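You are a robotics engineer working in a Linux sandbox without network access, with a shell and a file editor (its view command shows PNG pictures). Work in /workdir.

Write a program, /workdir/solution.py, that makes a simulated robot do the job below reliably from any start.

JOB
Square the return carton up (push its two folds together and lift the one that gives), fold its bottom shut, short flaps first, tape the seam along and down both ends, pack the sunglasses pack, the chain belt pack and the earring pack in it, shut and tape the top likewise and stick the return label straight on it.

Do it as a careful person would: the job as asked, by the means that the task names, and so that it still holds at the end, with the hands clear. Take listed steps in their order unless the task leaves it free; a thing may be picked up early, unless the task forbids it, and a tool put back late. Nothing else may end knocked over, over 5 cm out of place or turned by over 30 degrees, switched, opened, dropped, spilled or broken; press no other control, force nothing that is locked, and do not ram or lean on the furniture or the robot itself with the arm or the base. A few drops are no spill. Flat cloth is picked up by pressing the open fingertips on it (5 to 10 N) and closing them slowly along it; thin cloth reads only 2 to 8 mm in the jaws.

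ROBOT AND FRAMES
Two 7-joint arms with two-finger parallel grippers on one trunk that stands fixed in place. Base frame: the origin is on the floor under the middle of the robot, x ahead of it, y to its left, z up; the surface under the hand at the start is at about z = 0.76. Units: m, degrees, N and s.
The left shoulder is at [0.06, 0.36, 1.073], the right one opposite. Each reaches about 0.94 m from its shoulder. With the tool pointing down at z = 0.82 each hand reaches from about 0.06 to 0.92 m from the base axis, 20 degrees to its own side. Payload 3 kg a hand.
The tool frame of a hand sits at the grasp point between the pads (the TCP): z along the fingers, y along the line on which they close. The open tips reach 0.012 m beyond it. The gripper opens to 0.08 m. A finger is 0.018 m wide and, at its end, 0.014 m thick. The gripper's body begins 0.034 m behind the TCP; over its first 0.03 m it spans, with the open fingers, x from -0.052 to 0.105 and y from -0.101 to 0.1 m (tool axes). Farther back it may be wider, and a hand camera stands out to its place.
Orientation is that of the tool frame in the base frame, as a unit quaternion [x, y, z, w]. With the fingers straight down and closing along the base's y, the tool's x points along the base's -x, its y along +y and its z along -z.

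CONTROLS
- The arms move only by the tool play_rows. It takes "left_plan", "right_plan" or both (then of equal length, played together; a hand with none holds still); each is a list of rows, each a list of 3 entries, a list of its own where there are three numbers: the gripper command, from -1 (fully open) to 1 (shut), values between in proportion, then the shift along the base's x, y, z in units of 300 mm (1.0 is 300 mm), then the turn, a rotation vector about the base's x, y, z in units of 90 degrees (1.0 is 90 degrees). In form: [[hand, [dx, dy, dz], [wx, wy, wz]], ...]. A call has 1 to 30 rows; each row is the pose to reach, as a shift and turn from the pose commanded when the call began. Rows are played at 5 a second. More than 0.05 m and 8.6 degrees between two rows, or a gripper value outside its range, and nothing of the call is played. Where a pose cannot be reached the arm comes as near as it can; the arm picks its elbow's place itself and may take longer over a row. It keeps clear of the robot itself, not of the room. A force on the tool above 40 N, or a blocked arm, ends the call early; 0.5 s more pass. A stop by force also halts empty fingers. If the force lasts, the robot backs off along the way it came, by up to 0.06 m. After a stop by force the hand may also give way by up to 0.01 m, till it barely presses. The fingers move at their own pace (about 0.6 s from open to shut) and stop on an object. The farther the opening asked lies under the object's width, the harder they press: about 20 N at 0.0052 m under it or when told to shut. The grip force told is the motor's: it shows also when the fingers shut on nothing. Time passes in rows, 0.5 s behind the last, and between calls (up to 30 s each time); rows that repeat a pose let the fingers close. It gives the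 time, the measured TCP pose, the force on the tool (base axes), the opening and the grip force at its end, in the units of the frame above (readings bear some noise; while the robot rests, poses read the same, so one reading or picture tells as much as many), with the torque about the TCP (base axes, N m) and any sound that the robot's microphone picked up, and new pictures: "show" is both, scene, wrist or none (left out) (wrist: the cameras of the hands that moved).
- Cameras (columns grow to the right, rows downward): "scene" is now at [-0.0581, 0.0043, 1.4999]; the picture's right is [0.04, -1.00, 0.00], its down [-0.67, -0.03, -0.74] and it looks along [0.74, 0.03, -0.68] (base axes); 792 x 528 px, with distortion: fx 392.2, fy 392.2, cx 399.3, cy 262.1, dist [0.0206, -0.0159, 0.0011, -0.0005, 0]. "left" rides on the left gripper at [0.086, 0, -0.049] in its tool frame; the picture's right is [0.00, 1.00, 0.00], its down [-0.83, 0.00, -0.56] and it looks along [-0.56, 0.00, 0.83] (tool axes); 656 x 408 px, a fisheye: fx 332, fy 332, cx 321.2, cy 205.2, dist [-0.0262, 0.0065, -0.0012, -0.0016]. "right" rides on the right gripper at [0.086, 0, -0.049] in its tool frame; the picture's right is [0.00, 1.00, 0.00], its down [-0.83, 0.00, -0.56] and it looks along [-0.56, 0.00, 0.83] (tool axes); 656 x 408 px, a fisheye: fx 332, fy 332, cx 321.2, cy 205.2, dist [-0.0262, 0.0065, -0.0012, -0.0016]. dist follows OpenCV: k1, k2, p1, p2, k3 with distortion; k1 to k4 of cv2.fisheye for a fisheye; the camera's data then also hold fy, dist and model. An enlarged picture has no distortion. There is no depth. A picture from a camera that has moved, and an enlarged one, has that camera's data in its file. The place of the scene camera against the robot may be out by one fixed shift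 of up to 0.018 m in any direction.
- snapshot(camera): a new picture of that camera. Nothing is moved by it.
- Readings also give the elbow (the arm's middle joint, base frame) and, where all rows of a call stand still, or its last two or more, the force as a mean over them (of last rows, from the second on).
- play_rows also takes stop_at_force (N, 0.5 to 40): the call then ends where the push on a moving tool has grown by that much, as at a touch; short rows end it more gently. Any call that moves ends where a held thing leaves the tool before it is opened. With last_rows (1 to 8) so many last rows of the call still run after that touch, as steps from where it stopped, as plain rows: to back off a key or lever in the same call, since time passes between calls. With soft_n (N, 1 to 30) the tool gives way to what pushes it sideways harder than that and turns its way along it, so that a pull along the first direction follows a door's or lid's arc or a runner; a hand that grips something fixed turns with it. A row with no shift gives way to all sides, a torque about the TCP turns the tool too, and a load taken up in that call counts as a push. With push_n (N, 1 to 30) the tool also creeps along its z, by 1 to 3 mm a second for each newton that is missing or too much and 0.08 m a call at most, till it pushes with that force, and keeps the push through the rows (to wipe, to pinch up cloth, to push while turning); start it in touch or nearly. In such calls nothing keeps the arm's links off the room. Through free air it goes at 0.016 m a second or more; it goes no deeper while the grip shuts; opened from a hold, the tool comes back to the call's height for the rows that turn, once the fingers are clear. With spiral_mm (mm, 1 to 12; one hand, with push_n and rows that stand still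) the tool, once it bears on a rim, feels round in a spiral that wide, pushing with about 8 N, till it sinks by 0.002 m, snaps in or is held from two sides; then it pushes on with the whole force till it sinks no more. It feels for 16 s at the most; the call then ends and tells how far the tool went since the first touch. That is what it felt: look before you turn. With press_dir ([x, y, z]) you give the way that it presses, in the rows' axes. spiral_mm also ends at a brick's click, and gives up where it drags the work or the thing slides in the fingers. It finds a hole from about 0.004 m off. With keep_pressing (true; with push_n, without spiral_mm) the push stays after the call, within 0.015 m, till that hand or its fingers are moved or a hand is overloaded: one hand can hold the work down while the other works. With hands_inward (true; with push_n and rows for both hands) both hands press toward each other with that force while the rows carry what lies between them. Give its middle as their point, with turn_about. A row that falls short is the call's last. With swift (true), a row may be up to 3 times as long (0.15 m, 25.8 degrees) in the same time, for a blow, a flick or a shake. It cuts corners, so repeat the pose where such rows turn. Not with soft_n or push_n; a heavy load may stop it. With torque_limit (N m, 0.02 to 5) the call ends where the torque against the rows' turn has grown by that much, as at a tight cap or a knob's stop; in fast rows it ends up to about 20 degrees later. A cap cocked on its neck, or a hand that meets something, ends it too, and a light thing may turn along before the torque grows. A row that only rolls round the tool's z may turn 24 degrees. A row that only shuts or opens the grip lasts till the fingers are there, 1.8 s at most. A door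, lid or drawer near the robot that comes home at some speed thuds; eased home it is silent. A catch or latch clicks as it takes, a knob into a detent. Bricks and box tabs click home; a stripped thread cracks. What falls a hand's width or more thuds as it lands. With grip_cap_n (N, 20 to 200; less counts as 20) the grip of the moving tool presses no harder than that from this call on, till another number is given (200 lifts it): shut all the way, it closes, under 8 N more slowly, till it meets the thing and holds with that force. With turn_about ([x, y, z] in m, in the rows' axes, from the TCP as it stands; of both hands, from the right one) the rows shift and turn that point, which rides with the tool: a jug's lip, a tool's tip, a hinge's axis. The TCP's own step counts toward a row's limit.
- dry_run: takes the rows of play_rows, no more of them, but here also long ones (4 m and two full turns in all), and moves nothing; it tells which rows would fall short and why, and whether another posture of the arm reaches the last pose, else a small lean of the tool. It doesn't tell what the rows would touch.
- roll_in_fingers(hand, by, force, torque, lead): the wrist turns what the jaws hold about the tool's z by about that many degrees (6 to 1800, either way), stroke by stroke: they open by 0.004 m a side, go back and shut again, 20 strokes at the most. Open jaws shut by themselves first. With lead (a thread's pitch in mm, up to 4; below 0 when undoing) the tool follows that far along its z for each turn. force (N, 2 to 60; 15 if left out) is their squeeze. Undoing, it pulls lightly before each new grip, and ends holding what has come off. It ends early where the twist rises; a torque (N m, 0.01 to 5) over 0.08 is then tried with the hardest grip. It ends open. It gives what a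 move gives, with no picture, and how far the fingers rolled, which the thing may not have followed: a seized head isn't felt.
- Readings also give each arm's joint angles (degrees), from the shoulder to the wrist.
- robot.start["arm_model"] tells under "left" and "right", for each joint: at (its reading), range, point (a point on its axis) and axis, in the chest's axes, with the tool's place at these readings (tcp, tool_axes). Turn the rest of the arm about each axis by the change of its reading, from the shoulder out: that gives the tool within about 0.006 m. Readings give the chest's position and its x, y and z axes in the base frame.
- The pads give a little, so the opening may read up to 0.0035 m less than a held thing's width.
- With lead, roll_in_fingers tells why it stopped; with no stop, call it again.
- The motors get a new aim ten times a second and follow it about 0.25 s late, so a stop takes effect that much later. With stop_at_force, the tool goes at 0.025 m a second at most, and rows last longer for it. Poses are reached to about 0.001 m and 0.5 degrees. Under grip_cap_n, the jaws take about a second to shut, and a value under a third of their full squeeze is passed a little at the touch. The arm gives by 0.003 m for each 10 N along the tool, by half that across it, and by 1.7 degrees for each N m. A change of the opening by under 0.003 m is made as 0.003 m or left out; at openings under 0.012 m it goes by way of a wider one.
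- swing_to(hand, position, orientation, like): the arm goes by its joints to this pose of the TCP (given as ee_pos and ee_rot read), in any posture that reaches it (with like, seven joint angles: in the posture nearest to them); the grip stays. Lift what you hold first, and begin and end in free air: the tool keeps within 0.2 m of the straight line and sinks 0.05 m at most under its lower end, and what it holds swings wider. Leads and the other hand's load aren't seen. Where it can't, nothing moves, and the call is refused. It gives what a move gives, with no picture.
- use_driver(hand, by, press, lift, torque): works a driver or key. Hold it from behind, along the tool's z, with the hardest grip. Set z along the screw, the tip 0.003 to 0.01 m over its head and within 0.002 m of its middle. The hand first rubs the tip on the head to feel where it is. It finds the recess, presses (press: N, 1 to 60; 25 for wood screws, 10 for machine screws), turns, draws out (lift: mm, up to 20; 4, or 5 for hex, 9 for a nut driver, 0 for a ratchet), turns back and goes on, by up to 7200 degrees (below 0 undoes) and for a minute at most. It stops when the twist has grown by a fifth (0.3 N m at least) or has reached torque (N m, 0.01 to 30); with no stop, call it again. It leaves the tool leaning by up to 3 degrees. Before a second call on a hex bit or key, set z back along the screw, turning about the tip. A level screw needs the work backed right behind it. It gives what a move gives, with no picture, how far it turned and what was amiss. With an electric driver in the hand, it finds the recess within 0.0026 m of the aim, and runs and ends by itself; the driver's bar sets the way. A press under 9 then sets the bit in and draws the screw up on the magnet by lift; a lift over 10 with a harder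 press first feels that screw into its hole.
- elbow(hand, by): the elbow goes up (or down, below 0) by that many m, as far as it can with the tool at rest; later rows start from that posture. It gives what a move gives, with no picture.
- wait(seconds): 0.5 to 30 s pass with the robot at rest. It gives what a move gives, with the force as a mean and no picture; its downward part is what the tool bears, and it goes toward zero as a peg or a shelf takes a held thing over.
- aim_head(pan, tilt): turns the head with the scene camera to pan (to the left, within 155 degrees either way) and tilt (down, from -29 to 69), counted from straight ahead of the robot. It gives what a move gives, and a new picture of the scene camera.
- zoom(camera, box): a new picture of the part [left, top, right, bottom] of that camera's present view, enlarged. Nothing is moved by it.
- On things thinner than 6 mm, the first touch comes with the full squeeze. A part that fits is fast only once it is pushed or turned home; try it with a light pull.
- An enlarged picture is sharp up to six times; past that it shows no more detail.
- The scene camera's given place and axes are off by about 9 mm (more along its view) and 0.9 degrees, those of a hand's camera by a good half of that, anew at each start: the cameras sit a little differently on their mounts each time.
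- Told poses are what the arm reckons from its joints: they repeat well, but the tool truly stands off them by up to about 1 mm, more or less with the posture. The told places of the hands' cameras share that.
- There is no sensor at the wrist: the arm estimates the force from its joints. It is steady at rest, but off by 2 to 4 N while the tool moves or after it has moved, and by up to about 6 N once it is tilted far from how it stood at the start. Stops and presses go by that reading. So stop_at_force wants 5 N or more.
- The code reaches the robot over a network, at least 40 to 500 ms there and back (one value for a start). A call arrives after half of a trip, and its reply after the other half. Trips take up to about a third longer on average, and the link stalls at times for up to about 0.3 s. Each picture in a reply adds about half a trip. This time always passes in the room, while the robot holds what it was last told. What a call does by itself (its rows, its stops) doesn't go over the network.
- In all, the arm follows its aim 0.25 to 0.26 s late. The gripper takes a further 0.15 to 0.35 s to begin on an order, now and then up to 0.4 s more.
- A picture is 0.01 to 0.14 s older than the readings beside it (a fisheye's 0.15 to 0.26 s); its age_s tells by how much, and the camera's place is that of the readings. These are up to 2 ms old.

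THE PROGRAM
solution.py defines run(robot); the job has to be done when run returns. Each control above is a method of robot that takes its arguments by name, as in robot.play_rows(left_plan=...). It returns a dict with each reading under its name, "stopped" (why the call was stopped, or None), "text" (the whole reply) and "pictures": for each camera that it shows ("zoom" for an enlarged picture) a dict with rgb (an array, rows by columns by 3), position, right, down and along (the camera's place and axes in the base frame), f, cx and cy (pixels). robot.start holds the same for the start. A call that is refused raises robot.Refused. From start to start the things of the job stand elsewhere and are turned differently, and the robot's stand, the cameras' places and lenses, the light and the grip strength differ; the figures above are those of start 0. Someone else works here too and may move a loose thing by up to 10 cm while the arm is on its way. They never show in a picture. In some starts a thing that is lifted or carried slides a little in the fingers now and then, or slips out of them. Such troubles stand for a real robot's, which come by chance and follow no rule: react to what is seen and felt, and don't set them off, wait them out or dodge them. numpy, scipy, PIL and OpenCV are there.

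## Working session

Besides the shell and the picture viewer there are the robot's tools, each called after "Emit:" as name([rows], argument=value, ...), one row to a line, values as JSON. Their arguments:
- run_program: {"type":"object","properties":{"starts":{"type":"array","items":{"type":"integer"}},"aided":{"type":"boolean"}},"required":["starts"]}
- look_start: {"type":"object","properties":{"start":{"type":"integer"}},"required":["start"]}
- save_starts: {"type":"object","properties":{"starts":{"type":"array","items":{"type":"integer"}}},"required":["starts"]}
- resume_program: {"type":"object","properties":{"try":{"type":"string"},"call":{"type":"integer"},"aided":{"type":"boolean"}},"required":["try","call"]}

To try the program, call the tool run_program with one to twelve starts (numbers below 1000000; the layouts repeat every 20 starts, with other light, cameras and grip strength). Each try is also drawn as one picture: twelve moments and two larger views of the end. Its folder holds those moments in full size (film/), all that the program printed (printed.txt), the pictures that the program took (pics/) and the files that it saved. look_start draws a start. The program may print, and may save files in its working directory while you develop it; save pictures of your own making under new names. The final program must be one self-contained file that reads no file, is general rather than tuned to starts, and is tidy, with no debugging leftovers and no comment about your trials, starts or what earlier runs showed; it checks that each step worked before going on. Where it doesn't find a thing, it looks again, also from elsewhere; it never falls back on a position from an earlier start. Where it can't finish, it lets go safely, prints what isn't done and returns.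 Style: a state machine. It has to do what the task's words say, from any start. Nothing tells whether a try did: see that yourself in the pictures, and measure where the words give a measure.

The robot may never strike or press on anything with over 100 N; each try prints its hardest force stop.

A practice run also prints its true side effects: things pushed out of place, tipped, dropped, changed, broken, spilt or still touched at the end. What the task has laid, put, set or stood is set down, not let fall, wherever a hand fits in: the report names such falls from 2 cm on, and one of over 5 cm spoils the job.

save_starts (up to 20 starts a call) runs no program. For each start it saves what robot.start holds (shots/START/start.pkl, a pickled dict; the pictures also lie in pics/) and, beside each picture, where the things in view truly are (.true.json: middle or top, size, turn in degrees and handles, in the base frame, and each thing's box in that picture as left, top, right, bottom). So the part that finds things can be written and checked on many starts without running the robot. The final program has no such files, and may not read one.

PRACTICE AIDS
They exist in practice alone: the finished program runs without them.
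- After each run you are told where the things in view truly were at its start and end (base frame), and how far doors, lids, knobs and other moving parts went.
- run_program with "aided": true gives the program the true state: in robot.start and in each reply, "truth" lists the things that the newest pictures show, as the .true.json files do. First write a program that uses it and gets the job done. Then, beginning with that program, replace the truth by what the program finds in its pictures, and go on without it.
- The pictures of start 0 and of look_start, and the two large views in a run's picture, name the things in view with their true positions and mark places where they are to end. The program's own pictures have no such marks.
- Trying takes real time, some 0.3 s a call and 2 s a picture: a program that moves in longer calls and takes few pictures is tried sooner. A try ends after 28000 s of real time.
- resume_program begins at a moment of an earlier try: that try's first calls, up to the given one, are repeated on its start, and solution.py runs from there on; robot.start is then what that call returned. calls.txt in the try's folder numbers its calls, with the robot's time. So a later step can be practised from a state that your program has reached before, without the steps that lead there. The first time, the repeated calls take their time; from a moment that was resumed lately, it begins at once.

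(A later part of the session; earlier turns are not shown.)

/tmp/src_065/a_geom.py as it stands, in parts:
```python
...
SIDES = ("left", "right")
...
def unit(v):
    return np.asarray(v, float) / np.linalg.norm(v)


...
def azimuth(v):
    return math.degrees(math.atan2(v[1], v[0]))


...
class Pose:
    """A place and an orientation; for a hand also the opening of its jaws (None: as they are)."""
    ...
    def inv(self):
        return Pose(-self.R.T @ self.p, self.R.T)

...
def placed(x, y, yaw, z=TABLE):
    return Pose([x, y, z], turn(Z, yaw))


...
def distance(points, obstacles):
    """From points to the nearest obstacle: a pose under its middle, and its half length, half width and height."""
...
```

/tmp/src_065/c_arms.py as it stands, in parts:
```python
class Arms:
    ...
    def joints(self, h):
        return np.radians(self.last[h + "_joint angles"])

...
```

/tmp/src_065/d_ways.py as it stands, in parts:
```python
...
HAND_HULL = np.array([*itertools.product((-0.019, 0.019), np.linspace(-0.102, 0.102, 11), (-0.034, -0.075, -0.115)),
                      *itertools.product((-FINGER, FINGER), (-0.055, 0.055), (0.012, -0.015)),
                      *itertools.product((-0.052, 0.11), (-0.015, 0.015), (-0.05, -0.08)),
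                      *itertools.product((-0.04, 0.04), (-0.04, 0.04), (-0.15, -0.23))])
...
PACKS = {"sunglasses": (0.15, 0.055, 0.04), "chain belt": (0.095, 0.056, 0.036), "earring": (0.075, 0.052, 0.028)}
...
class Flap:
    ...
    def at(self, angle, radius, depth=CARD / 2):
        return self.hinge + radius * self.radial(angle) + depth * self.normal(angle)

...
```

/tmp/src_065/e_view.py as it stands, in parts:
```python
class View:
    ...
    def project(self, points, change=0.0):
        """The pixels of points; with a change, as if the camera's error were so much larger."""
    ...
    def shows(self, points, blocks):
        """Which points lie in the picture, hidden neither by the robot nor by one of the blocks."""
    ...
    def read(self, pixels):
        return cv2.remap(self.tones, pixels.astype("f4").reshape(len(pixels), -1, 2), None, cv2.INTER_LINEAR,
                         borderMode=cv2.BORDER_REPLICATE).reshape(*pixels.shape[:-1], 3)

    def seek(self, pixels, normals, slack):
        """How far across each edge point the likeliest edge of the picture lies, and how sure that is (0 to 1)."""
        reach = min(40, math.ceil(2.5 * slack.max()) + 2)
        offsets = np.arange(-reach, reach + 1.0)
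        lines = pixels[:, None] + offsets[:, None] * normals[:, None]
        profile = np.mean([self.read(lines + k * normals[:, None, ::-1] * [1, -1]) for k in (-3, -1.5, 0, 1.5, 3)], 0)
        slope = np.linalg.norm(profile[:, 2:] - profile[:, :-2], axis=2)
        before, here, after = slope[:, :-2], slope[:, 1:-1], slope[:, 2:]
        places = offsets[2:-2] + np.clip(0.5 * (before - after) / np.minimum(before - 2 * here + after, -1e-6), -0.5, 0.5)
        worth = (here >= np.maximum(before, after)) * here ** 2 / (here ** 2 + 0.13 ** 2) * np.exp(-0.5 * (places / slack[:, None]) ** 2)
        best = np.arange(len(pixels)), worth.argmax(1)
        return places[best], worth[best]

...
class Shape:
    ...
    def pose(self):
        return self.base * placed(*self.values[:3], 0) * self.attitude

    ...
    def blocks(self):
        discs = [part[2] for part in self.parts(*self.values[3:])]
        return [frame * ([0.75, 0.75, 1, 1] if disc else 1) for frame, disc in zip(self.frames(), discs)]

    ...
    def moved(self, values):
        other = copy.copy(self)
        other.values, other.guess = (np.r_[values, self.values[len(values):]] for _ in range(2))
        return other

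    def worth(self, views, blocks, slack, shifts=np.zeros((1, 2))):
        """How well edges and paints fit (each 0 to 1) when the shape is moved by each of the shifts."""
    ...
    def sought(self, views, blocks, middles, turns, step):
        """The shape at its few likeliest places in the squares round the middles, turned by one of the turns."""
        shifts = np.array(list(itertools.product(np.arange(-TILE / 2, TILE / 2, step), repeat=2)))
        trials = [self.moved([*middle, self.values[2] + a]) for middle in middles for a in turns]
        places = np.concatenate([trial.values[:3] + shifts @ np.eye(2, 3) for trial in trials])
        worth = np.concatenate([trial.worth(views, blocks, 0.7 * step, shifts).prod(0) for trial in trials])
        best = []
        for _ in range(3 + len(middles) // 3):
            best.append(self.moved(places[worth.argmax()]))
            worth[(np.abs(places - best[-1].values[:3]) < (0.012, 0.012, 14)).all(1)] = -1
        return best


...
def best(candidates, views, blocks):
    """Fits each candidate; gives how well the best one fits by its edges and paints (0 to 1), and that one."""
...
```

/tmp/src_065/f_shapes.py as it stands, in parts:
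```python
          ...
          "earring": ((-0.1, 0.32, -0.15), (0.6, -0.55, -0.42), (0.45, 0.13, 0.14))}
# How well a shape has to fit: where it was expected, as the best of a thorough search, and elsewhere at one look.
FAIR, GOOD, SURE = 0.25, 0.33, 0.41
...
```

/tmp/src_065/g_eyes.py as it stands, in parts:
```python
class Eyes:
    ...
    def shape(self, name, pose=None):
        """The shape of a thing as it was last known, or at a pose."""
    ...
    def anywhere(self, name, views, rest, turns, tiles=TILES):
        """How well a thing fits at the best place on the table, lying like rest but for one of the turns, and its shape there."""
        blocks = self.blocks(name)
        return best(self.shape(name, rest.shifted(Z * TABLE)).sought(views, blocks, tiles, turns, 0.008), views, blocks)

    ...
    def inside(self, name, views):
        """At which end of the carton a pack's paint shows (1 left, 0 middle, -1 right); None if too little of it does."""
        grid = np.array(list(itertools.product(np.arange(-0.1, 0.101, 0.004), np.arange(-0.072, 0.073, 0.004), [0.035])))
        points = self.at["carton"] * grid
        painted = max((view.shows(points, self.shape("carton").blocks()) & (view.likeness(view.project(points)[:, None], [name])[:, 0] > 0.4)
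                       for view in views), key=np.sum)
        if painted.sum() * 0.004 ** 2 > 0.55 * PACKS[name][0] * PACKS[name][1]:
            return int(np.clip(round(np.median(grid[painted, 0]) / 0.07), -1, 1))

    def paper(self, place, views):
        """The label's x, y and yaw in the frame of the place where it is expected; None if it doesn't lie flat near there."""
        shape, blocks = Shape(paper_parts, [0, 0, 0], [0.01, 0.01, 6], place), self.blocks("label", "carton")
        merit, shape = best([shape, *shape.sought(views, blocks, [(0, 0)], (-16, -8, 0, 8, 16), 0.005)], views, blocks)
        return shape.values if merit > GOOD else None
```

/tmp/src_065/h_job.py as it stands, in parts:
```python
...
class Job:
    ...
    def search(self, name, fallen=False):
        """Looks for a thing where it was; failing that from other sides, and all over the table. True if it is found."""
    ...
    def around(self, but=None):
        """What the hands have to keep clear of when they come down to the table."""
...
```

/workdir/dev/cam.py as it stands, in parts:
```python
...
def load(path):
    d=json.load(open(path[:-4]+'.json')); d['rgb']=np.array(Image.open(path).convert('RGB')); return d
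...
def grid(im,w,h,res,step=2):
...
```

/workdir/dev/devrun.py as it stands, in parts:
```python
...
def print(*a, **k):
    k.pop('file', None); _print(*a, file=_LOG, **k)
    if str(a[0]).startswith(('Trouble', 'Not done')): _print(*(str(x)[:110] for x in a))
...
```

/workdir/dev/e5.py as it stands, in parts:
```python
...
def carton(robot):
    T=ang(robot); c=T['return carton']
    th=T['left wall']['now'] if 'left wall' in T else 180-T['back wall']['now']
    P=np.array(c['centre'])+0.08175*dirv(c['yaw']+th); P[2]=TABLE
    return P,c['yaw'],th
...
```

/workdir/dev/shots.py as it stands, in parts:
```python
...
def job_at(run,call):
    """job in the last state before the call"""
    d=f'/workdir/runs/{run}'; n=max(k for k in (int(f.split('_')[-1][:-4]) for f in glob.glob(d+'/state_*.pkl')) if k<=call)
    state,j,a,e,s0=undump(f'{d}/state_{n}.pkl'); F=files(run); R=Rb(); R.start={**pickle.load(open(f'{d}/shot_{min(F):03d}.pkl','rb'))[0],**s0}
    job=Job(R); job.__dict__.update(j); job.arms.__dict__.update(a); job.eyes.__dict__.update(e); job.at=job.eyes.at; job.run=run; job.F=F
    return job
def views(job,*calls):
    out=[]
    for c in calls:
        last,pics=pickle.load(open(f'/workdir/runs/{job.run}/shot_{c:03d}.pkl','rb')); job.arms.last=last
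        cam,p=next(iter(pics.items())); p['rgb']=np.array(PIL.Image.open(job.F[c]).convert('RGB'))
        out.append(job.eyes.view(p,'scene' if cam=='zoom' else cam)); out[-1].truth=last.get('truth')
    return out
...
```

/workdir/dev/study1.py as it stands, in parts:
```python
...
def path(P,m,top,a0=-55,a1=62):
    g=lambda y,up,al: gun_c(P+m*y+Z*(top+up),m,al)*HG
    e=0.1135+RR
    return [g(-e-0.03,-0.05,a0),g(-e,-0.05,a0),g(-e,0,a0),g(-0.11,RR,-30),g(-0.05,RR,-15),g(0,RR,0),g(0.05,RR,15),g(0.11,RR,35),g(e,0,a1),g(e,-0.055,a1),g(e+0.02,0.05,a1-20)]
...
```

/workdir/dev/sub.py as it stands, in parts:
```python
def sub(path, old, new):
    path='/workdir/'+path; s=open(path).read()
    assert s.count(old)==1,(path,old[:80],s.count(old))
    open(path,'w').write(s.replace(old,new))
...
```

View /tmp/a.png

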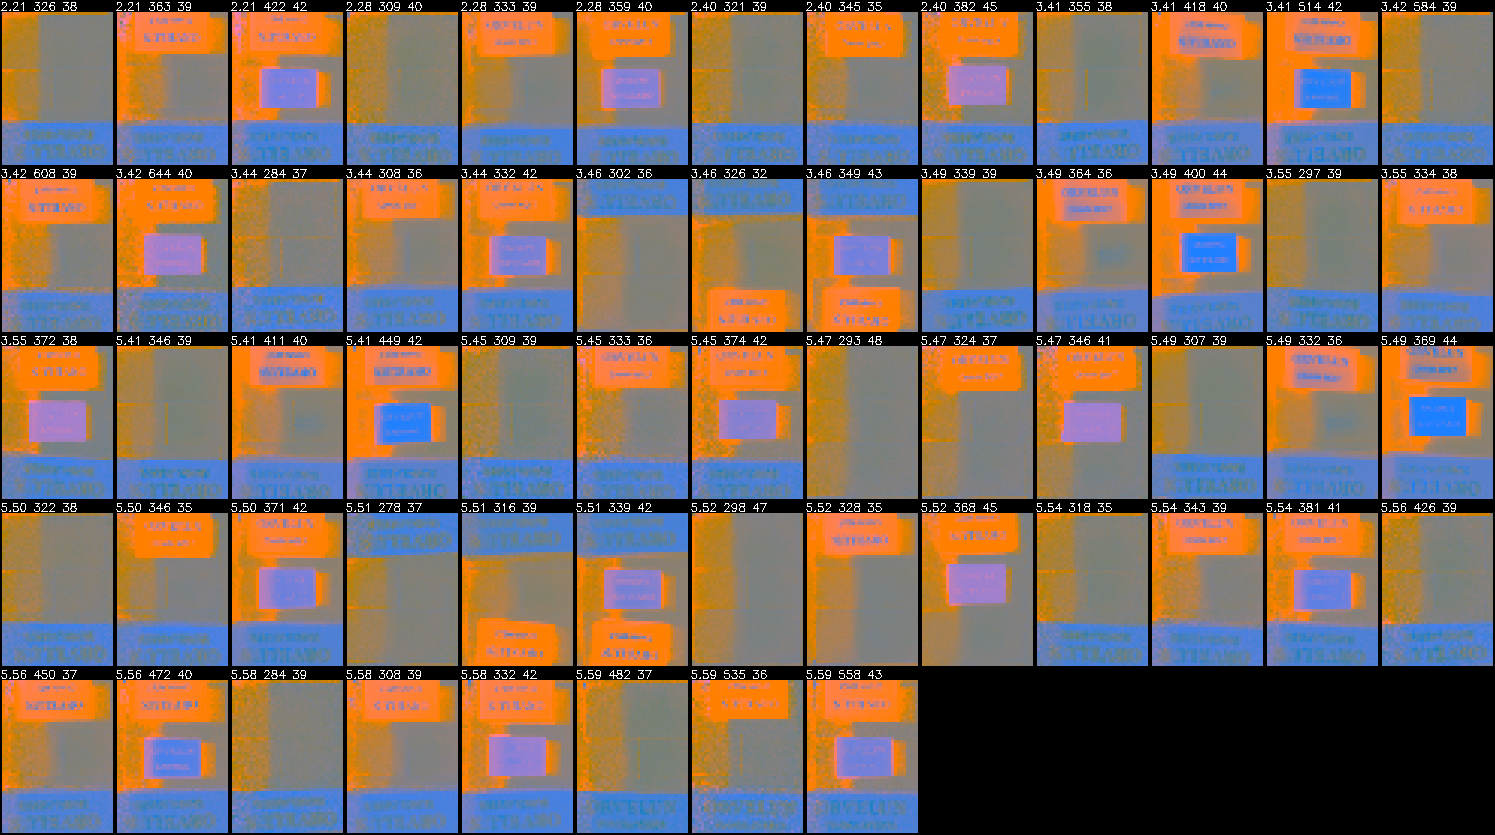

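```bash
cd /workdir; cat > /tmp/j6.py <<'EOF'
import pickle,numpy as np
np.set_printoptions(suppress=True,precision=2,linewidth=200)
D=pickle.load(open('/tmp/inside.pkl','rb')); T=np.array([[0.33, 2, 1], [0.33, -2, 1], [0.33, 0, -2]], "f4"); Ti=np.linalg.inv(T)
def hue(t,off=2): return np.log(np.maximum(np.exp(t@Ti)-15,0)+off)@T
P={"sunglasses": (0.15, 0.055, 0.04), "chain belt": (0.095, 0.056, 0.036), "earring": (0.075, 0.052, 0.028)}
import itertools
for d in D:
    d['e']=hue(d['tones'])-np.median(hue(d['card']),0); d['has']=[d['n']>=k for k in range(3)]
    if d['run'] in('065_start47','065_start52'): d['has'][0]=False
for y0,b0,r0,b1 in ((-.3,.1,.3,.1),(-.25,.2,.25,.2),(-.2,.3,.2,.2),(-.3,.3,.35,0),(-.25,.3,.3,0.),(-.25,0.,.3,0.)):
    S=[]
    for d in D:
        b,r,y=d['e'].T; m=[(y<y0)&(b<b0),(r>r0)&(b>b1)&(y>y0),(y<y0)&(b>b0)]
        S.append([(k&d['g']).sum()*.004**2/(s[0]*s[1]) for k,s in zip(m,P.values())])
    S=np.array(S); H=np.array([d['has'] for d in D])
    print(y0,b0,r0,b1,' '.join(f'| in {np.sort(S[H[:,k],k])[:3]} out {np.sort(S[~H[:,k],k])[-2:]}' for k in range(3)))
# class medians
for k,name in enumerate(P):
    o=[]
    for d in D:
        if d['n']==k and d['has'][k] and d['res']!='None':
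            x={'1':.08,'-1':-.08,'0':0}[d['res'] if k<2 else '0']; g=(abs(d['grid'][:,0]-x)<.016)&(abs(d['grid'][:,1])<.025); o.append(np.median(d['e'][g],0))
    print(name,np.min(o,0),np.median(o,0),np.max(o,0))
EOF
python3 /tmp/j6.py
```

```text
-0.3 0.1 0.3 0.1 | in [0.5  0.53 0.64] out [0. 0.] | in [0. 0. 0.] out [0. 0.] | in [0.   0.05 0.05] out [0.29 0.39]
-0.25 0.2 0.25 0.2 | in [0.61 0.61 0.72] out [0.01 0.01] | in [0. 0. 0.] out [0. 0.] | in [0.   0.05 0.06] out [0.26 0.37]
-0.2 0.3 0.2 0.2 | in [0.67 0.72 0.77] out [0.02 0.04] | in [0. 0. 0.] out [0. 0.] | in [0.   0.06 0.08] out [0.21 0.27]
-0.3 0.3 0.35 0 | in [0.55 0.55 0.68] out [0.01 0.04] | in [0. 0. 0.] out [0. 0.] | in [0.   0.02 0.05] out [0.16 0.25]
-0.25 0.3 0.3 0.0 | in [0.62 0.64 0.73] out [0.02 0.04] | in [0. 0. 0.] out [0. 0.] | in [0.   0.05 0.06] out [0.2  0.27]
-0.25 0.0 0.3 0.0 | in [0.54 0.56 0.66] out [0.   0.01] | in [0. 0. 0.] out [0. 0.] | in [0.   0.06 0.13] out [0.36 0.56]Traceback (most recent call last):
  File "/tmp/j6.py", line 23, in <module>
    print(name,np.min(o,0),np.median(o,0),np.max(o,0))
               ~~~~~~^^^^^
    return _wrapreduction(a, np.minimum, 'min', axis, None, out,
                          keepdims=keepdims, initial=initial, where=where)
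    return ufunc.reduce(obj, axis, dtype, out, **passkwargs)
           ~~~~~~~~~~~~^^^^^^^^^^^^^^^^^^^^^^^^^^^^^^^^^^^^^
ValueError: zero-size array to reduction operation minimum which has no identity
```

```bash
cd /workdir; sed -i "s/^import itertools/for d in D: d['n']={'293':0,'298':0,'514':2,'400':2}.get(str(d['c']),d['n']-1)/" /tmp/j6.py; python3 /tmp/j6.py
```

```text
-0.3 0.1 0.3 0.1 | in [0.5  0.53 0.64] out [0. 0.] | in [0.14 0.14 0.17] out [0. 0.] | in [1.01 1.02 1.03] out [0.54 0.55]
-0.25 0.2 0.25 0.2 | in [0.61 0.61 0.72] out [0.01 0.01] | in [0.11 0.12 0.12] out [0. 0.] | in [1.   1.01 1.02] out [0.47 0.48]
-0.2 0.3 0.2 0.2 | in [0.67 0.72 0.77] out [0.02 0.04] | in [0.12 0.12 0.14] out [0. 0.] | in [0.91 0.93 0.95] out [0.38 0.39]
-0.3 0.3 0.35 0 | in [0.55 0.55 0.68] out [0.01 0.04] | in [0.17 0.2  0.24] out [0. 0.] | in [0.89 0.9  0.94] out [0.33 0.36]
-0.25 0.3 0.3 0.0 | in [0.62 0.64 0.73] out [0.02 0.04] | in [0.19 0.23 0.32] out [0. 0.] | in [0.9  0.91 0.94] out [0.35 0.38]
-0.25 0.0 0.3 0.0 | in [0.54 0.56 0.66] out [0.   0.01] | in [0.19 0.23 0.32] out [0. 0.] | in [1.01 1.03 1.09] out [0.65 0.67]
sunglasses [-0.59 -0.28 -0.54] [-0.25 -0.25 -0.44] [-0.02 -0.2  -0.34]
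chain belt [0.09 0.29 0.01] [0.21 0.73 0.47] [0.42 1.06 1.05]
earring [ 0.54 -0.5  -1.14] [ 0.7   0.01 -0.64] [ 0.83  0.19 -0.54]
```

```bash
cd /workdir; python3 - <<'EOF'
exec(open('/tmp/j6.py').read().split('for y0,b0')[0])
import cv2
H=np.array([d['has'] for d in D])
for blur in (1,5):
  for d in D: d['f']=(cv2.medianBlur(d['e'].reshape(51,37,3).astype('f4'),blur) if blur>1 else d['e']).reshape(-1,3)
  for k,(name,tests) in enumerate((('sunglasses',[lambda b,r,y,a=a,c=c:(y<a)&(b<c) for a in (-.2,-.25) for c in (.25,.35)]),
     ('chain belt',[lambda b,r,y,a=a,c=c:(r>a)&(b>c)&(y>-.25) for a in (.1,.15,.2) for c in (-.2,-.1)]),
     ('earring',[lambda b,r,y,a=a,c=c:(y<a)&(b>c) for a in (-.25,-.35) for c in (.25,.35)]))):
    for t in tests:
        S=np.array([(t(*d['f'].T)&d['g']).sum()*.004**2/(P[name][0]*P[name][1]) for d in D])
        print(blur,name[:4],t.__defaults__,np.sort(S[H[:,k]])[:3],np.sort(S[~H[:,k]])[-2:])
EOF
```

```text
1 sung (-0.2, 0.25) [0.67 0.7  0.76] [0.01 0.02]
1 sung (-0.2, 0.35) [0.68 0.74 0.77] [0.03 0.07]
1 sung (-0.25, 0.25) [0.61 0.62 0.73] [0.01 0.02]
1 sung (-0.25, 0.35) [0.63 0.65 0.74] [0.02 0.07]
1 chai (0.1, -0.2) [0.75 0.79 0.79] [0.03 0.04]
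1 chai (0.1, -0.1) [0.56 0.58 0.72] [0.01 0.01]
1 chai (0.15, -0.2) [0.64 0.73 0.76] [0.   0.02]
1 chai (0.15, -0.1) [0.54 0.56 0.59] [0. 0.]
1 chai (0.2, -0.2) [0.52 0.73 0.74] [0. 0.]
1 chai (0.2, -0.1) [0.51 0.53 0.56] [0. 0.]
1 earr (-0.25, 0.25) [0.95 0.97 0.98] [0.41 0.43]
1 earr (-0.25, 0.35) [0.82 0.86 0.87] [0.32 0.33]
1 earr (-0.35, 0.25) [0.93 0.93 0.97] [0.35 0.35]
1 earr (-0.35, 0.35) [0.8  0.85 0.86] [0.27 0.27]
5 sung (-0.2, 0.25) [0.75 0.8  0.81] [0.01 0.02]
5 sung (-0.2, 0.35) [0.75 0.8  0.81] [0.02 0.05]
5 sung (-0.25, 0.25) [0.72 0.77 0.78] [0.   0.02]
5 sung (-0.25, 0.35) [0.72 0.77 0.78] [0.02 0.05]
5 chai (0.1, -0.2) [0.85 0.85 0.87] [0.02 0.04]
5 chai (0.1, -0.1) [0.56 0.68 0.8 ] [0.01 0.01]
5 chai (0.15, -0.2) [0.78 0.8  0.83] [0. 0.]
5 chai (0.15, -0.1) [0.53 0.64 0.7 ] [0. 0.]
5 chai (0.2, -0.2) [0.66 0.76 0.78] [0. 0.]
5 chai (0.2, -0.1) [0.52 0.6  0.61] [0. 0.]
5 earr (-0.25, 0.25) [0.8  0.88 0.89] [0.02 0.03]
5 earr (-0.25, 0.35) [0.73 0.84 0.84] [0.01 0.02]
5 earr (-0.35, 0.25) [0.8  0.88 0.89] [0.02 0.03]
5 earr (-0.35, 0.35) [0.73 0.84 0.84] [0.   0.01]
```

```bash
cd /workdir; python3 - <<'EOF'
import sys; sys.path.insert(0,'dev')
from sub import *
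s=open('src/g_eyes.py').read()
a=s.index('        grid = np.array(list(itertools.product(np.arange(-0.1, 0.101'); b=s.index('    def paper(')
s=s[:a]+'''        grid = np.stack(np.meshgrid(np.arange(-0.1, 0.101, 0.004), np.arange(-0.072, 0.073, 0.004), 0.035), -1).squeeze()
        carton, (low, high), masks = self.shape("carton"), PACKED[name], []
        points, spots = carton.pose * grid.reshape(-1, 3), carton.points(carton.spots)
        for view in views:
            card = np.median(view.colours(spots[view.shows(spots, carton.blocks())]), 0)
            tones = cv2.medianBlur((view.colours(points) - card).reshape(grid.shape), 5)
            masks.append(((tones > low) & (tones < high)).all(2) & view.shows(points, carton.blocks()).reshape(len(grid), -1))
        painted = max(masks, key=np.sum)
        if painted.sum() * 0.004 ** 2 > 0.3 * PACKS[name][0] * PACKS[name][1]:
            return int(np.clip(round(np.median(grid[painted, 0]) / 0.07), -1, 1))

'''+s[b:]
open('src/g_eyes.py','w').write(s)
sub('src/f_shapes.py','# How well a shape has to fit:','''# In the carton's shade the packs are told by these bounds on the same three measures, taken against the card's.
PACKED = {"sunglasses": ((-9, -9, -9), (0.25, 9, -0.2)), "chain belt": ((-0.2, 0.15, -0.25), (9, 9, 9)),
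          "earring": ((0.25, -9, -9), (9, 9, -0.25))}
# How well a shape has to fit:''')
sub('src/e_view.py','''    def seek(self, pixels''','''    def colours(self, points):
        """The tones at these points, true also in the dark."""
        u, v = np.clip(self.project(points) + 0.5, 0, np.array(self.tones.shape[1::-1]) - 1).astype(int).T
        return np.log(self.picture["rgb"][v, u] + np.float32(2)) @ self.TONES

    def seek(self, pixels''')
sub('src/e_view.py','''        best = []
        for _ in range(3 + len(middles) // 3):
            best.append(self.moved(places[worth.argmax()]))
''','''        best, everywhere = [], np.arange(len(worth))
        for area in [everywhere] * (2 + len(middles) // 3) + np.split(everywhere, len(middles)):
            best.append(self.moved(places[area[worth[area].argmax()]]))
''')
EOF
cat > /tmp/j7.py <<'EOF'
import sys; sys.path.insert(0,'/workdir/dev')
from shots import *
import multiprocessing as mp, re
J=[(os.path.basename(d),int(l.split()[0]),l.split()[2]) for d in sorted(glob.glob('/workdir/runs/06[235]_*')) for l in open(d+'/log.txt') if ' inside ' in l]
def one(j):
    run,c,res=j; job=job_at(run,c); V=views(job,c)
    loc=[l for l in open(f'/workdir/runs/{run}/log.txt') if ' locate carton' in l and int(l.split()[0])<=c][-1]
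    x,y,yaw=map(float,re.search(r'\[ *(\S+) +(\S+?) *\] (\d+)',loc).groups()); job.at['carton']=placed(x,y,yaw)
    return run[2]+'.'+run[-2:]+':'+''.join({1:'L',0:'M',-1:'R',None:'-'}[job.eyes.inside(n,V)] for n in PACKS)
with mp.Pool(2) as p: print(*p.map(one,J))
job=job_at('065_start43',42); V=views(job,3,4,9,10,14,15); del job.at['sunglasses']; job.eyes.sizes=dict(PACKS)
import time; t=time.process_time(); m,s=job.eyes.anywhere('sunglasses',V,Pose(0*Z),range(-90,90,12)); print(m,s.pose.p,s.pose.yaw,time.process_time()-t)
EOF
export OMP_NUM_THREADS=1; python3 /tmp/j7.py
f(){ grep -E "^($2) " runs/$1/joints.txt | sed 's/q\[[^]]*\]//g; s/| r.*//' | cut -c1-120; }; f 065_start41 '27[2-6]|35[2-7]'; grep -n -B3 -A1 "stopped.*force" runs/065_start59/log.txt | cut -c1-150; grep -B2 "stopped.*force" runs/065_start41/log.txt | cut -c1-150
```

```text
2.21:L-- 2.21:LR- 2.21:LRM 2.28:L-- 2.28:LR- 2.28:LRM 2.40:L-- 2.40:LR- 2.40:LRM 3.41:L-- 3.41:LR- 3.41:LRM 3.42:L-- 3.42:LR- 3.42:LRM 3.44:L-- 3.44:LR- 3.44:LRM 3.46:R-- 3.46:RL- 3.46:RLM 3.49:L-- 3.49:LR- 3.49:LRM 3.55:L-- 3.55:LR- 3.55:LRM 5.41:L-- 5.41:LR- 5.41:LRM 5.45:L-- 5.45:LR- 5.45:LRM 5.47:--- 5.47:-R- 5.47:-RM 5.49:L-- 5.49:LR- 5.49:LRM 5.50:L-- 5.50:LR- 5.50:LRM 5.51:R-- 5.51:RL- 5.51:RLM 5.52:--- 5.52:-R- 5.52:-RM 5.54:L-- 5.54:LR- 5.54:LRM 5.56:L-- 5.56:LR- 5.56:LRM 5.58:L-- 5.58:LR- 5.58:LRM 5.59:L-- 5.59:LR- 5.59:LRM
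0.5873710495758933 [0.5931008  0.14281104 0.76      ] 8.038170860757605 7.7666894399999995
273 play_rows 618.8 | l [0.681 0.119 0.832] F[-0.4, -0.3, 1.0] o24.0/0  
274 play_rows 620.4 | l [0.681 0.119 0.818] F[-1.0, 0.7, 1.8] o24.0/0  
275 play_rows 622.8 | l [0.681 0.118 0.815] F[0.3, 0.0, 0.4] o24.0/0  
276 wait 624.2 | l [0.681 0.118 0.815] F[0.0, 0.3, 1.2] o24.0/0  
353 play_rows 742.2 | l [0.51  0.093 0.828] F[1.2, -0.2, 2.0] o53.7/0  
354 play_rows 743.8 | l [0.51  0.093 0.815] F[0.6, -1.0, 1.0] o53.7/0  
355 play_rows 746.1 | l [0.511 0.093 0.811] F[0.9, -0.2, 4.3] o53.7/0  
356 play_rows 748.0 | l [0.51  0.092 0.811] F[1.2, -0.7, 3.8] o53.7/0  
357 wait 749.4 | l [0.51  0.092 0.811] F[0.8, -0.5, 3.2] o53.7/0  
134-== spread call 409 t=693.0 rt=1280
135-== pack call 409 t=693.0 rt=1280
136-    418 locate sunglasses 0.63 [ 0.726 -0.002] 6 off [ 0. -0.] -0 err [-0.8 -0.6] 0.2
137:   ! stopped 421 play_rows stopped in row 7 (left hand): the force on the tool passed its limit at 40 N (the readings are from after the stop); th
138-   at pack:1799>shove:1406>move:300
139:Trouble in pack: stopped in row 7 (left hand): the force on the tool passed its limit at 40 N (the readings are from after the stop); the commande
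140-== review call 421 t=711.0 rt=1301
== pack call 266 t=602.6 rt=1029
    272 locate sunglasses 0.57 [0.677 0.114] 16 off [-1. -1.] -0 err [-0.1  1.5] 0.3
   ! stopped 275 play_rows stopped in row 7 (left hand): the force on the tool passed its limit at 40 N (the readings are from after the stop); the co
   at pack:1799>shove:1406>move:300
Trouble in pack: stopped in row 7 (left hand): the force on the tool passed its limit at 40 N (the readings are from after the stop); the commanded po
--
== pack call 346 t=726.9 rt=1187
    352 locate chain belt 0.62 [0.511 0.089] -4 off [-1. -0.] -0 err [0.4 1.5] -0.2
   ! stopped 356 play_rows stopped in row 5 (left hand): the force on the tool passed its limit at 40 N (the readings are from after the stop); the co
   at pack:1799>shove:1407>move:300
Trouble in pack: stopped in row 5 (left hand): the force on the tool passed its limit at 40 N (the readings are from after the stop); the commanded po
```

```bash
cd /workdir; cat > /tmp/j8.py <<'EOF'
import sys; sys.path.insert(0,'/workdir/dev')
from shots import *
import re
for d in sorted(glob.glob('/workdir/runs/065_*')):
    run=os.path.basename(d); L=open(d+'/log.txt').read().split('\n== ')
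    Jn={int(l.split()[0]):l for l in open(d+'/joints.txt')}
    for blk in L:
        if not blk.startswith(('pack','fetch_gun')): continue
        loc=re.findall(r'(\d+) locate (sunglasses|chain belt|earring|gun)',blk)
        if not loc or 'locate carton' in blk: continue
        c=int(loc[0][0]); name=loc[0][1]
        last,_=pickle.load(open(f'{d}/shot_{c:03d}.pkl','rb')); h=min(SIDES,key=lambda h:last[h+'_ee_pos'][2]); R=Rot.from_quat(last[h+'_ee_rot']).as_matrix()
        lean=math.degrees(math.asin(R[2,0])); o=[]
        for k in range(c+2,c+6):
            if k not in Jn: break
            m=re.search(r'\| '+h[0]+r' \[ *(\S+) +(\S+) +(\S+) *\] F\[(.*?)\] o(\S+?)/',Jn[k]); o.append((float(m[3]),float(m[4].split(',')[2]),float(m[1]),float(m[2])))
        if len(o)<2 or abs(o[0][0]-o[1][0])>.012: continue
        mv=np.array(o[2][2:])-o[1][2:] if len(o)>2 else 0*R[:2,0]
        print(run[-2:],c,name[:4],f'lean {lean:.0f} jaws {last[h+"_opening"]*1000:.0f}',' '.join(f'{z:.3f}/{f:.0f}' for z,f,*_ in o[:3]),'move',np.round([mv@unit(R[:,0]*(X+Y))[:2],mv@R[:2,1]],3),'STOP'*('force on' in blk))
EOF
python3 /tmp/j8.py
```

```text
41 272 sung lean 18 jaws 24 0.818/2 0.815/0 0.815/1 move [0. 0.] STOP
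41 302 sung lean 0 jaws 24 0.816/1 0.812/8 0.812/8 move [0.011 0.031] 
41 315 sung lean 0 jaws 52 0.816/1 0.813/5 0.813/9 move [-0.003  0.029] 
41 352 chai lean 18 jaws 54 0.815/1 0.811/4 0.811/4 move [-0.    -0.001] STOP
41 379 chai lean 18 jaws 54 0.814/1 0.810/10 0.810/12 move [0.038 0.02 ] 
41 416 earr lean -0 jaws 43 0.805/1 0.800/6 0.800/10 move [0.013 0.003] 
41 562 gun lean 28 jaws 50 0.788/3 0.788/4 0.906/-5 move [0.001 0.   ] 
45 276 sung lean 18 jaws 66 0.818/0 0.814/13 0.814/8 move [-0.001 -0.017] 
45 341 earr lean 0 jaws 43 0.804/0 0.800/4 0.800/10 move [0.024 0.048] 
45 496 gun lean 28 jaws 50 0.787/5 0.788/3 0.907/-6 move [-0.001 -0.   ] 
45 640 gun lean 10 jaws 50 0.789/2 0.789/2 1.119/-6 move [ 0.001 -0.001] 
47 274 sung lean 15 jaws 80 0.797/3 0.797/3 0.882/2 move [-0.001 -0.   ] 
49 274 sung lean 0 jaws 52 0.816/-1 0.812/3 0.812/10 move [0.008 0.013] 
49 337 earr lean 0 jaws 35 0.804/0 0.800/5 0.800/9 move [ 0.013 -0.046] 
50 291 sung lean -18 jaws 52 0.817/2 0.814/3 0.814/8 move [ 0.055 -0.025] 
51 245 sung lean 0 jaws 51 0.816/1 0.812/5 0.812/8 move [0.01  0.019] 
51 283 chai lean 0 jaws 26 0.811/0 0.808/5 0.808/9 move [0.025 0.014] 
52 264 sung lean 0 jaws 52 0.816/-0 0.812/1 0.811/10 move [-0.048 -0.002] 
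52 278 sung lean 15 jaws 80 0.796/0 0.796/0 0.888/-0 move [-0.001 -0.   ] 
52 333 earr lean 18 jaws 43 0.806/0 0.802/10 0.802/9 move [-0.002 -0.002] 
52 548 gun lean 18 jaws 53 0.833/-0 0.829/3 0.829/10 move [ 0.023 -0.035] 
52 564 gun lean 28 jaws 50 0.790/3 0.790/5 0.907/-6 move [ 0.    -0.001] 
52 620 gun lean 10 jaws 50 0.789/-0 0.789/-1 1.118/-5 move [0. 0.] 
54 273 sung lean 0 jaws 52 0.816/1 0.812/8 0.812/7 move [-0.003  0.043] 
54 286 sung lean -0 jaws 52 0.816/1 0.812/7 0.812/9 move [0.001 0.016] 
54 348 earr lean -0 jaws 42 0.804/2 0.800/6 0.800/10 move [ 0.042 -0.033] 
56 236 gun lean -18 jaws 53 0.833/-1 0.830/3 0.829/10 move [ 0.084 -0.022] 
56 252 gun lean -18 jaws 53 0.832/-2 0.830/4 0.829/9 move [ 0.086 -0.023] 
56 268 gun lean -0 jaws 53 0.832/-1 0.827/4 0.827/8 move [ 0.085 -0.024] 
56 284 gun lean 18 jaws 53 0.832/-0 0.829/8 0.829/9 move [ 0.056 -0.016] 
56 300 gun lean 28 jaws 50 0.789/3 0.789/3 0.907/-5 move [0.001 0.   ] 
59 159 gun lean -18 jaws 40 0.833/2 0.828/3 0.825/8 move [ 0.099 -0.037] 
59 175 gun lean -18 jaws 48 0.833/2 0.828/3 0.829/10 move [0.088 0.004] 
59 191 gun lean -18 jaws 48 0.832/1 0.829/4 0.828/8 move [0.089 0.007] 
59 207 gun lean -0 jaws 53 0.830/2 0.826/5 0.826/8 move [ 0.04  -0.018] 
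59 223 gun lean 28 jaws 50 0.789/5 0.788/5 0.906/-6 move [ 0.001 -0.001] 
59 418 sung lean 18 jaws 52 0.817/1 0.814/3 0.814/3 move [0. 0.] STOP
59 449 sung lean 18 jaws 52 0.818/1 0.814/7 0.814/7 move [ 0.02  -0.027] 
59 487 chai lean 18 jaws 55 0.814/1 0.810/6 0.810/9 move [-0.001  0.001] 
59 500 chai lean 18 jaws 55 0.815/1 0.810/4 0.810/7 move [ 0.012 -0.017] 
```

```bash
cd /workdir; cat > /tmp/j9.py <<'EOF'
import sys; sys.path.insert(0,'/workdir/dev')
from shots import *
for run,c,name,z in (('41',272,'sunglasses',.812),('41',352,'chain belt',.810),('59',418,'sunglasses',.812),('41',379,'chain belt',.81),('45',276,'sunglasses',.814),('59',449,'sunglasses',.814),('59',487,'chain belt',.81),('52',333,'earring',.802)):
    run='065_start'+run; job=job_at(run,c); last,_=pickle.load(open(f'/workdir/runs/{run}/shot_{c:03d}.pkl','rb'))
    P=Pose(last['left_ee_pos'],Rot.from_quat(last['left_ee_rot']).as_matrix()); P.p[2]=z; H=P*HAND_HULL
    o=job.around(name); dd=[distance(H,[t]) for t in o]
    print(run,c,np.round([d.min() for d in dd],3),'pt',HAND_HULL[np.min(dd,0).argmin()],'x',np.round(P.R[:,0],2),'rel yaw',round(azimuth(P.R[:,0])-job.at[name].yaw)%180, np.round(last['left_joint angles']))
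EOF
python3 /tmp/j9.py; cat src/b_chain.py | sed -n 1,90p; grep -E "^(44[7-9]|45[01]) " runs/065_start45/joints.txt | sed 's/| l.*| r/r/' | cut -c1-160
```

```text
065_start41 272 [0.071 0.071 0.021 0.007 0.065 0.459 0.56  0.511] pt [-0.019  0.102 -0.115] x [0.65 0.69 0.31] rel yaw 30 [-13.  36.  44. 102. -52.  57. -78.]
065_start41 352 [0.099 0.061 0.009 0.008 0.492 0.56  0.558] pt [-0.04 -0.04 -0.15] x [-0.42  0.85  0.31] rel yaw 120 [  8.  16.  26. 119. -18.  64. -19.]
065_start59 418 [0.06  0.107 0.031 0.05  0.112 0.467 0.551 0.531] pt [-0.019  0.102 -0.034] x [-0.38 -0.87  0.31] rel yaw 60 [ 43.  50. -28.  68.  42.  70.  74.]
065_start41 379 [0.099 0.061 0.009 0.007 0.491 0.56  0.558] pt [-0.04 -0.04 -0.15] x [-0.42  0.85  0.31] rel yaw 120 [  1.  18.  34. 119. -21.  64. -17.]
065_start45 276 [0.054 0.082 0.06  0.043 0.097 0.471 0.549 0.534] pt [-0.04 -0.04 -0.15] x [0.02 0.95 0.32] rel yaw 90 [ -8.  34.  42. 100. -40.  70. -40.]
065_start59 449 [0.062 0.108 0.03  0.05  0.112 0.468 0.551 0.532] pt [-0.019  0.102 -0.034] x [-0.38 -0.87  0.31] rel yaw 60 [ 42.  50. -28.  68.  42.  70.  74.]
065_start59 487 [0.109 0.09  0.02  0.057 0.493 0.561 0.561] pt [-0.052  0.015 -0.08 ] x [0.03 0.95 0.3 ] rel yaw 90 [ 13.  31.  31. 100. -31.  68. -34.]
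065_start52 333 [0.005 0.134 0.18  0.609 0.676 0.678] pt [-0.052 -0.015 -0.05 ] x [-0.95 -0.03  0.31] rel yaw 60 [  4.  16.   2. 118.   2.  64.   6.]


class Chain:
    """Kinematics of one arm, for many postures at once."""

    HAND = np.array([[0, 0, -0.21], [0, 0, -0.14], [0, 0.07, -0.07], [0, -0.07, -0.07], [0, 0, -0.07], [0.096, 0, -0.069],
                     [0, 0.02, -0.01], [0, -0.02, -0.01]])
    RADII = np.array([70, 70, 65, 65, 65, 60, 55, 50, 55, 50, 48, 40, 40, 45, 25, 20, 20]) / 1000

    def __init__(self, model, chest):
        self.q0 = np.radians(model["at"])
        self.limits = np.radians(model["range"])
        self.points = np.array(model["point"]) + chest
        self.axes = np.array([unit(a) for a in model["axis"]])
        self.tcp = np.array(model["tcp"]) + chest
        self.tool = Rot.from_matrix(np.array(model["tool_axes"]).T).as_matrix()
        self.skews = [np.cross(np.eye(3), a) for a in self.axes]
        self.shoulder = self.points[0]

    def forward(self, q):
        R, t = np.tile(np.eye(3), (len(q), 1, 1)), np.zeros((len(q), 3))
        points, ways = [], []
        for i, K in enumerate(self.skews):
            points.append(R @ self.points[i] + t)
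            ways.append(R @ self.axes[i])
            d = (q[:, i] - self.q0[i])[:, None, None]
            R = R @ (np.eye(3) + np.sin(d) * K + (1 - np.cos(d)) * (K @ K))
            t = points[-1] - R @ self.points[i]
        return R @ self.tcp + t, R @ self.tool, np.stack(points, 1), np.stack(ways, 1)

    def pose(self, posture):
        p, R = self.forward(posture[None])[:2]
        return Pose(p[0], R[0])

    def solve(self, q, pose, rounds):
        """The postures nearest to q that reach the pose, and by how much each misses it."""
        middle, half = self.limits.mean(1), np.ptp(self.limits, axis=1) / 2
        for left in range(rounds, -1, -1):
            p, R, points, ways = self.forward(q)
            e = np.c_[pose.p - p, 0.3 * Rot.from_matrix(pose.R @ R.transpose(0, 2, 1)).as_rotvec()]
            if not left:
                return q, np.linalg.norm(e, axis=1)
            Jt = np.concatenate([np.cross(ways, p[:, None] - points), 0.3 * ways], 2)
            J = Jt.transpose(0, 2, 1)
            ease = -0.05 * ((q - middle) / half) ** 9 * (left > 2)
            e = e - (J @ ease[..., None])[..., 0]
            dq = ease + (Jt @ np.linalg.solve(J @ Jt + 1e-4 * np.eye(6), e[..., None]))[..., 0]
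            dq *= np.minimum(1, 0.35 / (np.abs(dq).max(1, keepdims=True) + 1e-9))
            q = np.clip(q + dq, *self.limits.T)

    def balls(self, q):
        """Centres of the balls that stand for the arm: base, shoulder, upper arm, elbow, forearm, wrist, hand."""
        p, R, at, ways = self.forward(q)
        forearm = ways[:, 4] * np.sign(self.axes[4] @ (self.points[4] - self.points[3]))
        arm = [at[:, 0] - 0.14 * Z, at[:, 0], (at[:, 0] + at[:, 2]) / 2, at[:, 2], at[:, 3],
               at[:, 4] - 0.28 * forearm, at[:, 4] - 0.15 * forearm, at[:, 4] + 0.05 * ways[:, 5], at[:, 4]]
        return np.concatenate([np.stack(arm, 1), p[:, None] + self.HAND @ R.transpose(0, 2, 1)], 1)

    def room(self, a, b, these=slice(None), those=slice(None)):
        d = np.linalg.norm(a[..., these, None, :] - b[..., None, those, :], axis=-1)
        return (d - self.RADII[these, None] - self.RADII[those]).min((-1, -2))

    def comfort(self, q):
        """How far postures are from joint limits, singularities, the arm itself and the table, in degrees."""
        balls, degrees = self.balls(q), np.degrees(q)
        trunk = np.linalg.norm(balls[:, 4:, :2] - [-0.05, 0], axis=2) - self.RADII[4:] - 0.13
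        return np.stack([np.degrees(np.minimum(q - self.limits[:, 0], self.limits[:, 1] - q)).min(1),
                         degrees[:, 5] - 8, degrees[:, 3] - 32,
                         500 * self.room(balls, balls, slice(7, None), slice(0, 3)),
                         1000 * (balls[:, 3:10, 2] - self.RADII[3:10] - TABLE - 0.05).min(1), 500 * trunk.min(1)], 1)

    def seeds(self, pose):
        aim = math.radians(azimuth(pose.back(0.2).p - self.shoulder))
        shoulders = [(0, 0.2, 0), (0, -0.5, 0)] + [(s * a, b, -s * a) for s in (1, -1)
                                                   for a, b in ((0.8, 0.5), (1.2, 1.0), (1.0, -0.7))]
        return np.array([[aim + a, b, c, 2.1, e, 1.2, g] for a, b, c in shoulders
                         for e in (-1.6, 0, 1.6) for g in (-2.8, -0.8, 1.2)])

    def follow(self, q, poses):
        """Leads postures along a way; gives those that get through, as (way, posture, joint), and their comfort."""
        track, worst = [], np.full((len(q), 6), 60.0)
        for k, pose in enumerate(refine(poses, 0.12, 25)):
            q, miss = self.solve(q, pose, 4 if k else 22)
            good = miss < 0.004
            q, worst, track = q[good], worst[good], [t[good] for t in track]
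            if not len(q):
                break
            track.append(q)
            worst = np.minimum(worst, self.comfort(q))
        return np.array(track), worst
447 play_rows 809.4 r [ 0.567 -0.527  0.788] F[-2.5, -0.5, 5.5] o49.6/0 q[29.5, 37.7, -43.0, 130.2, 108.6, 29.6, 69.4] 
448 play_rows 811.5 r [ 0.567 -0.527  0.788] F[-0.9, -1.3, 4.0] o22.0/29 q[29.6, 37.7, -43.0, 130.2, 109.2, 29.5, 68.9] 
449 play_rows 816.4 r [ 0.617 -0.508  0.966] F[-0.9, 0.4, -6.3] o22.0/29 q[40.6, 11.7, -58.3, 135.7, 124.9, 36.0, -17.6] 
450 play_rows 819.5 r [ 0.654 -0.494  0.961] F[2.5, 1.3, -1.9] o43.1/0 q[30.5, 27.6, -57.8, 130.6, 119.8, 75.4, -58.3] 
451 wait 820.7 r [ 0.654 -0.493  0.96 ] F[1.5, 0.6, -1.7] o0.0/23 q[30.7, 27.7, -57.9, 130.6, 119.8, 75.1, -58.6] 
```

```bash
cd /workdir; cat > dev/moved.py <<'EOF'
"""large unexpected offsets in the logs"""
import sys,re,glob,os
for pat in sys.argv[1:]:
  for d in sorted(glob.glob(f'/workdir/runs/{pat}*')):
    if not os.path.exists(d+'/log.txt'): continue
    st=''
    for l in open(d+'/log.txt'):
        if l.startswith('=='): st=l.split()[1]
        o=re.search(r'locate (.*?) 0\.\d\d.*off \[ *(\S+) +(\S+?) *\] (\S+)',l)
        if o and (max(abs(float(o[2])),abs(float(o[3])))>22 or abs(float(o[4]))>14 or ' NO' in l): print(os.path.basename(d)[1:],st,l.strip()[:110])
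EOF
python3 dev/moved.py 062 063_start4[24679] 063_start55 065 | grep -v 65_start43 | head -50; grep -l -i "moved\|someone" runs/05[3-9]*/*.txt | head
```

```text
62_start21 pack 368 locate earring 0.31 NO [0.581 0.265] 73 off [-0.  1.] 1 err [0.  0.3] 0.0
62_start28 check_square 49 locate carton 0.50 [ 0.502 -0.27 ] 66 off [-23.  -9.] -8 [ 3 -2  1  2 -3] err [0.2 1. ] 1.6 LW=88
62_start28 check_label 680 locate carton 0.46 [ 0.493 -0.163] 107 off [-32. 100.] -2 [-1 88 88 88 88] err [ 0.5 -0.2] -0.1
62_start40 pack 284 locate sunglasses 0.47 [0.743 0.051] -8 off [-61. -33.] -30 err [ 0.4 -1.2] 0.0
63_start42 fetch_gun 150 locate gun 0.50 [ 0.847 -0.516] 148 off [16. 13.] 15 err [-2.3  0.3] -0.1
63_start42 fetch_gun 166 locate gun 0.28 NO [ 0.767 -0.507] 160 off [9. 8.] 12 err [-0.1  0.6] -0.4
63_start42 pack 545 locate sunglasses 0.53 [0.795 0.075] -7 off [-5. 16.] -15 err [-1.  -0.2] -0.3
63_start42 pack 571 locate carton 0.52 [ 0.578 -0.216] 74 off [-21. -45.] 4 [  0 -42 -48 -35 -38] err [ 0.4 -0.8] -0.6 Bt=-37 
63_start42 check_label 948 locate carton 0.55 [ 0.572 -0.043] 106 off [-32.  97.] -3 [ 0 88 88 88 88] err [-0.7 -0.1] 0.2
63_start44 check_label 556 locate carton 0.53 [ 0.529 -0.099] 108 off [-34.  98.] -2 [ 0 88 88 88 88] err [ 0.5 -0.3] 0.5
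63_start49 review 416 locate earring 0.10 NO [0.577 0.235] 85 off [ 46. 108.] 9 err [ 18.3 433.6] -76.9
63_start49 review 429 locate earring 0.09 NO [0.509 0.002] 77 off [ -23. -125.] 1 err [-50.5 200.7] -84.7
63_start49 review 442 locate earring 0.10 NO [0.577 0.233] 85 off [ 46. 107.] 9 err [ 18.1 431.8] -76.9
63_start49 review 455 locate earring 0.10 NO [0.577 0.237] 88 off [ 46. 111.] 12 err [ 18.4 436.2] -74.1
63_start49 review 468 locate earring 0.10 NO [0.577 0.237] 89 off [ 46. 110.] 13 err [ 18.3 435.7] -73.5
63_start49 review 481 locate earring 0.10 NO [0.577 0.237] 89 off [ 46. 111.] 13 err [ 18.4 436.2] -73.3
63_start49 review 494 locate earring 0.10 NO [0.577 0.237] 88 off [ 46. 110.] 12 err [ 18.2 435.5] -73.8
63_start49 review 507 locate earring 0.10 NO [0.577 0.236] 88 off [ 46. 110.] 12 err [ 18.2 435.4] -74.2
63_start49 review 520 locate earring 0.10 NO [0.577 0.235] 84 off [ 45. 108.] 8 err [ 17.9 433.5] -78.0
63_start49 review 533 locate earring 0.10 NO [0.577 0.235] 85 off [ 46. 109.] 9 err [ 18.3 433.9] -77.0
65_start41 pack 310 locate sunglasses 0.54 [0.694 0.1  ] 34 off [-13.  -0.] -27 err [-0.3  1.6] 0.1
65_start45 check_gun 491 locate gun 0.56 [ 0.556 -0.519] 14 off [24. -6.] 7 err [-0.5 -0. ] 0.2
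65_start52 check_gun 592 locate gun 0.07 NO [ 0.63  -0.379] 104 off [ 23. 108.] 8
65_start52 review 602 locate gun 0.07 NO [ 0.63  -0.379] 104 off [ 23. 108.] 8
65_start59 fetch_gun 167 locate gun 0.52 [ 0.819 -0.659] 123 off [44. 38.] 20 err [-1.   0.6] -0.2
runs/053_start9/log.txt
runs/058_start21/log.txt
```

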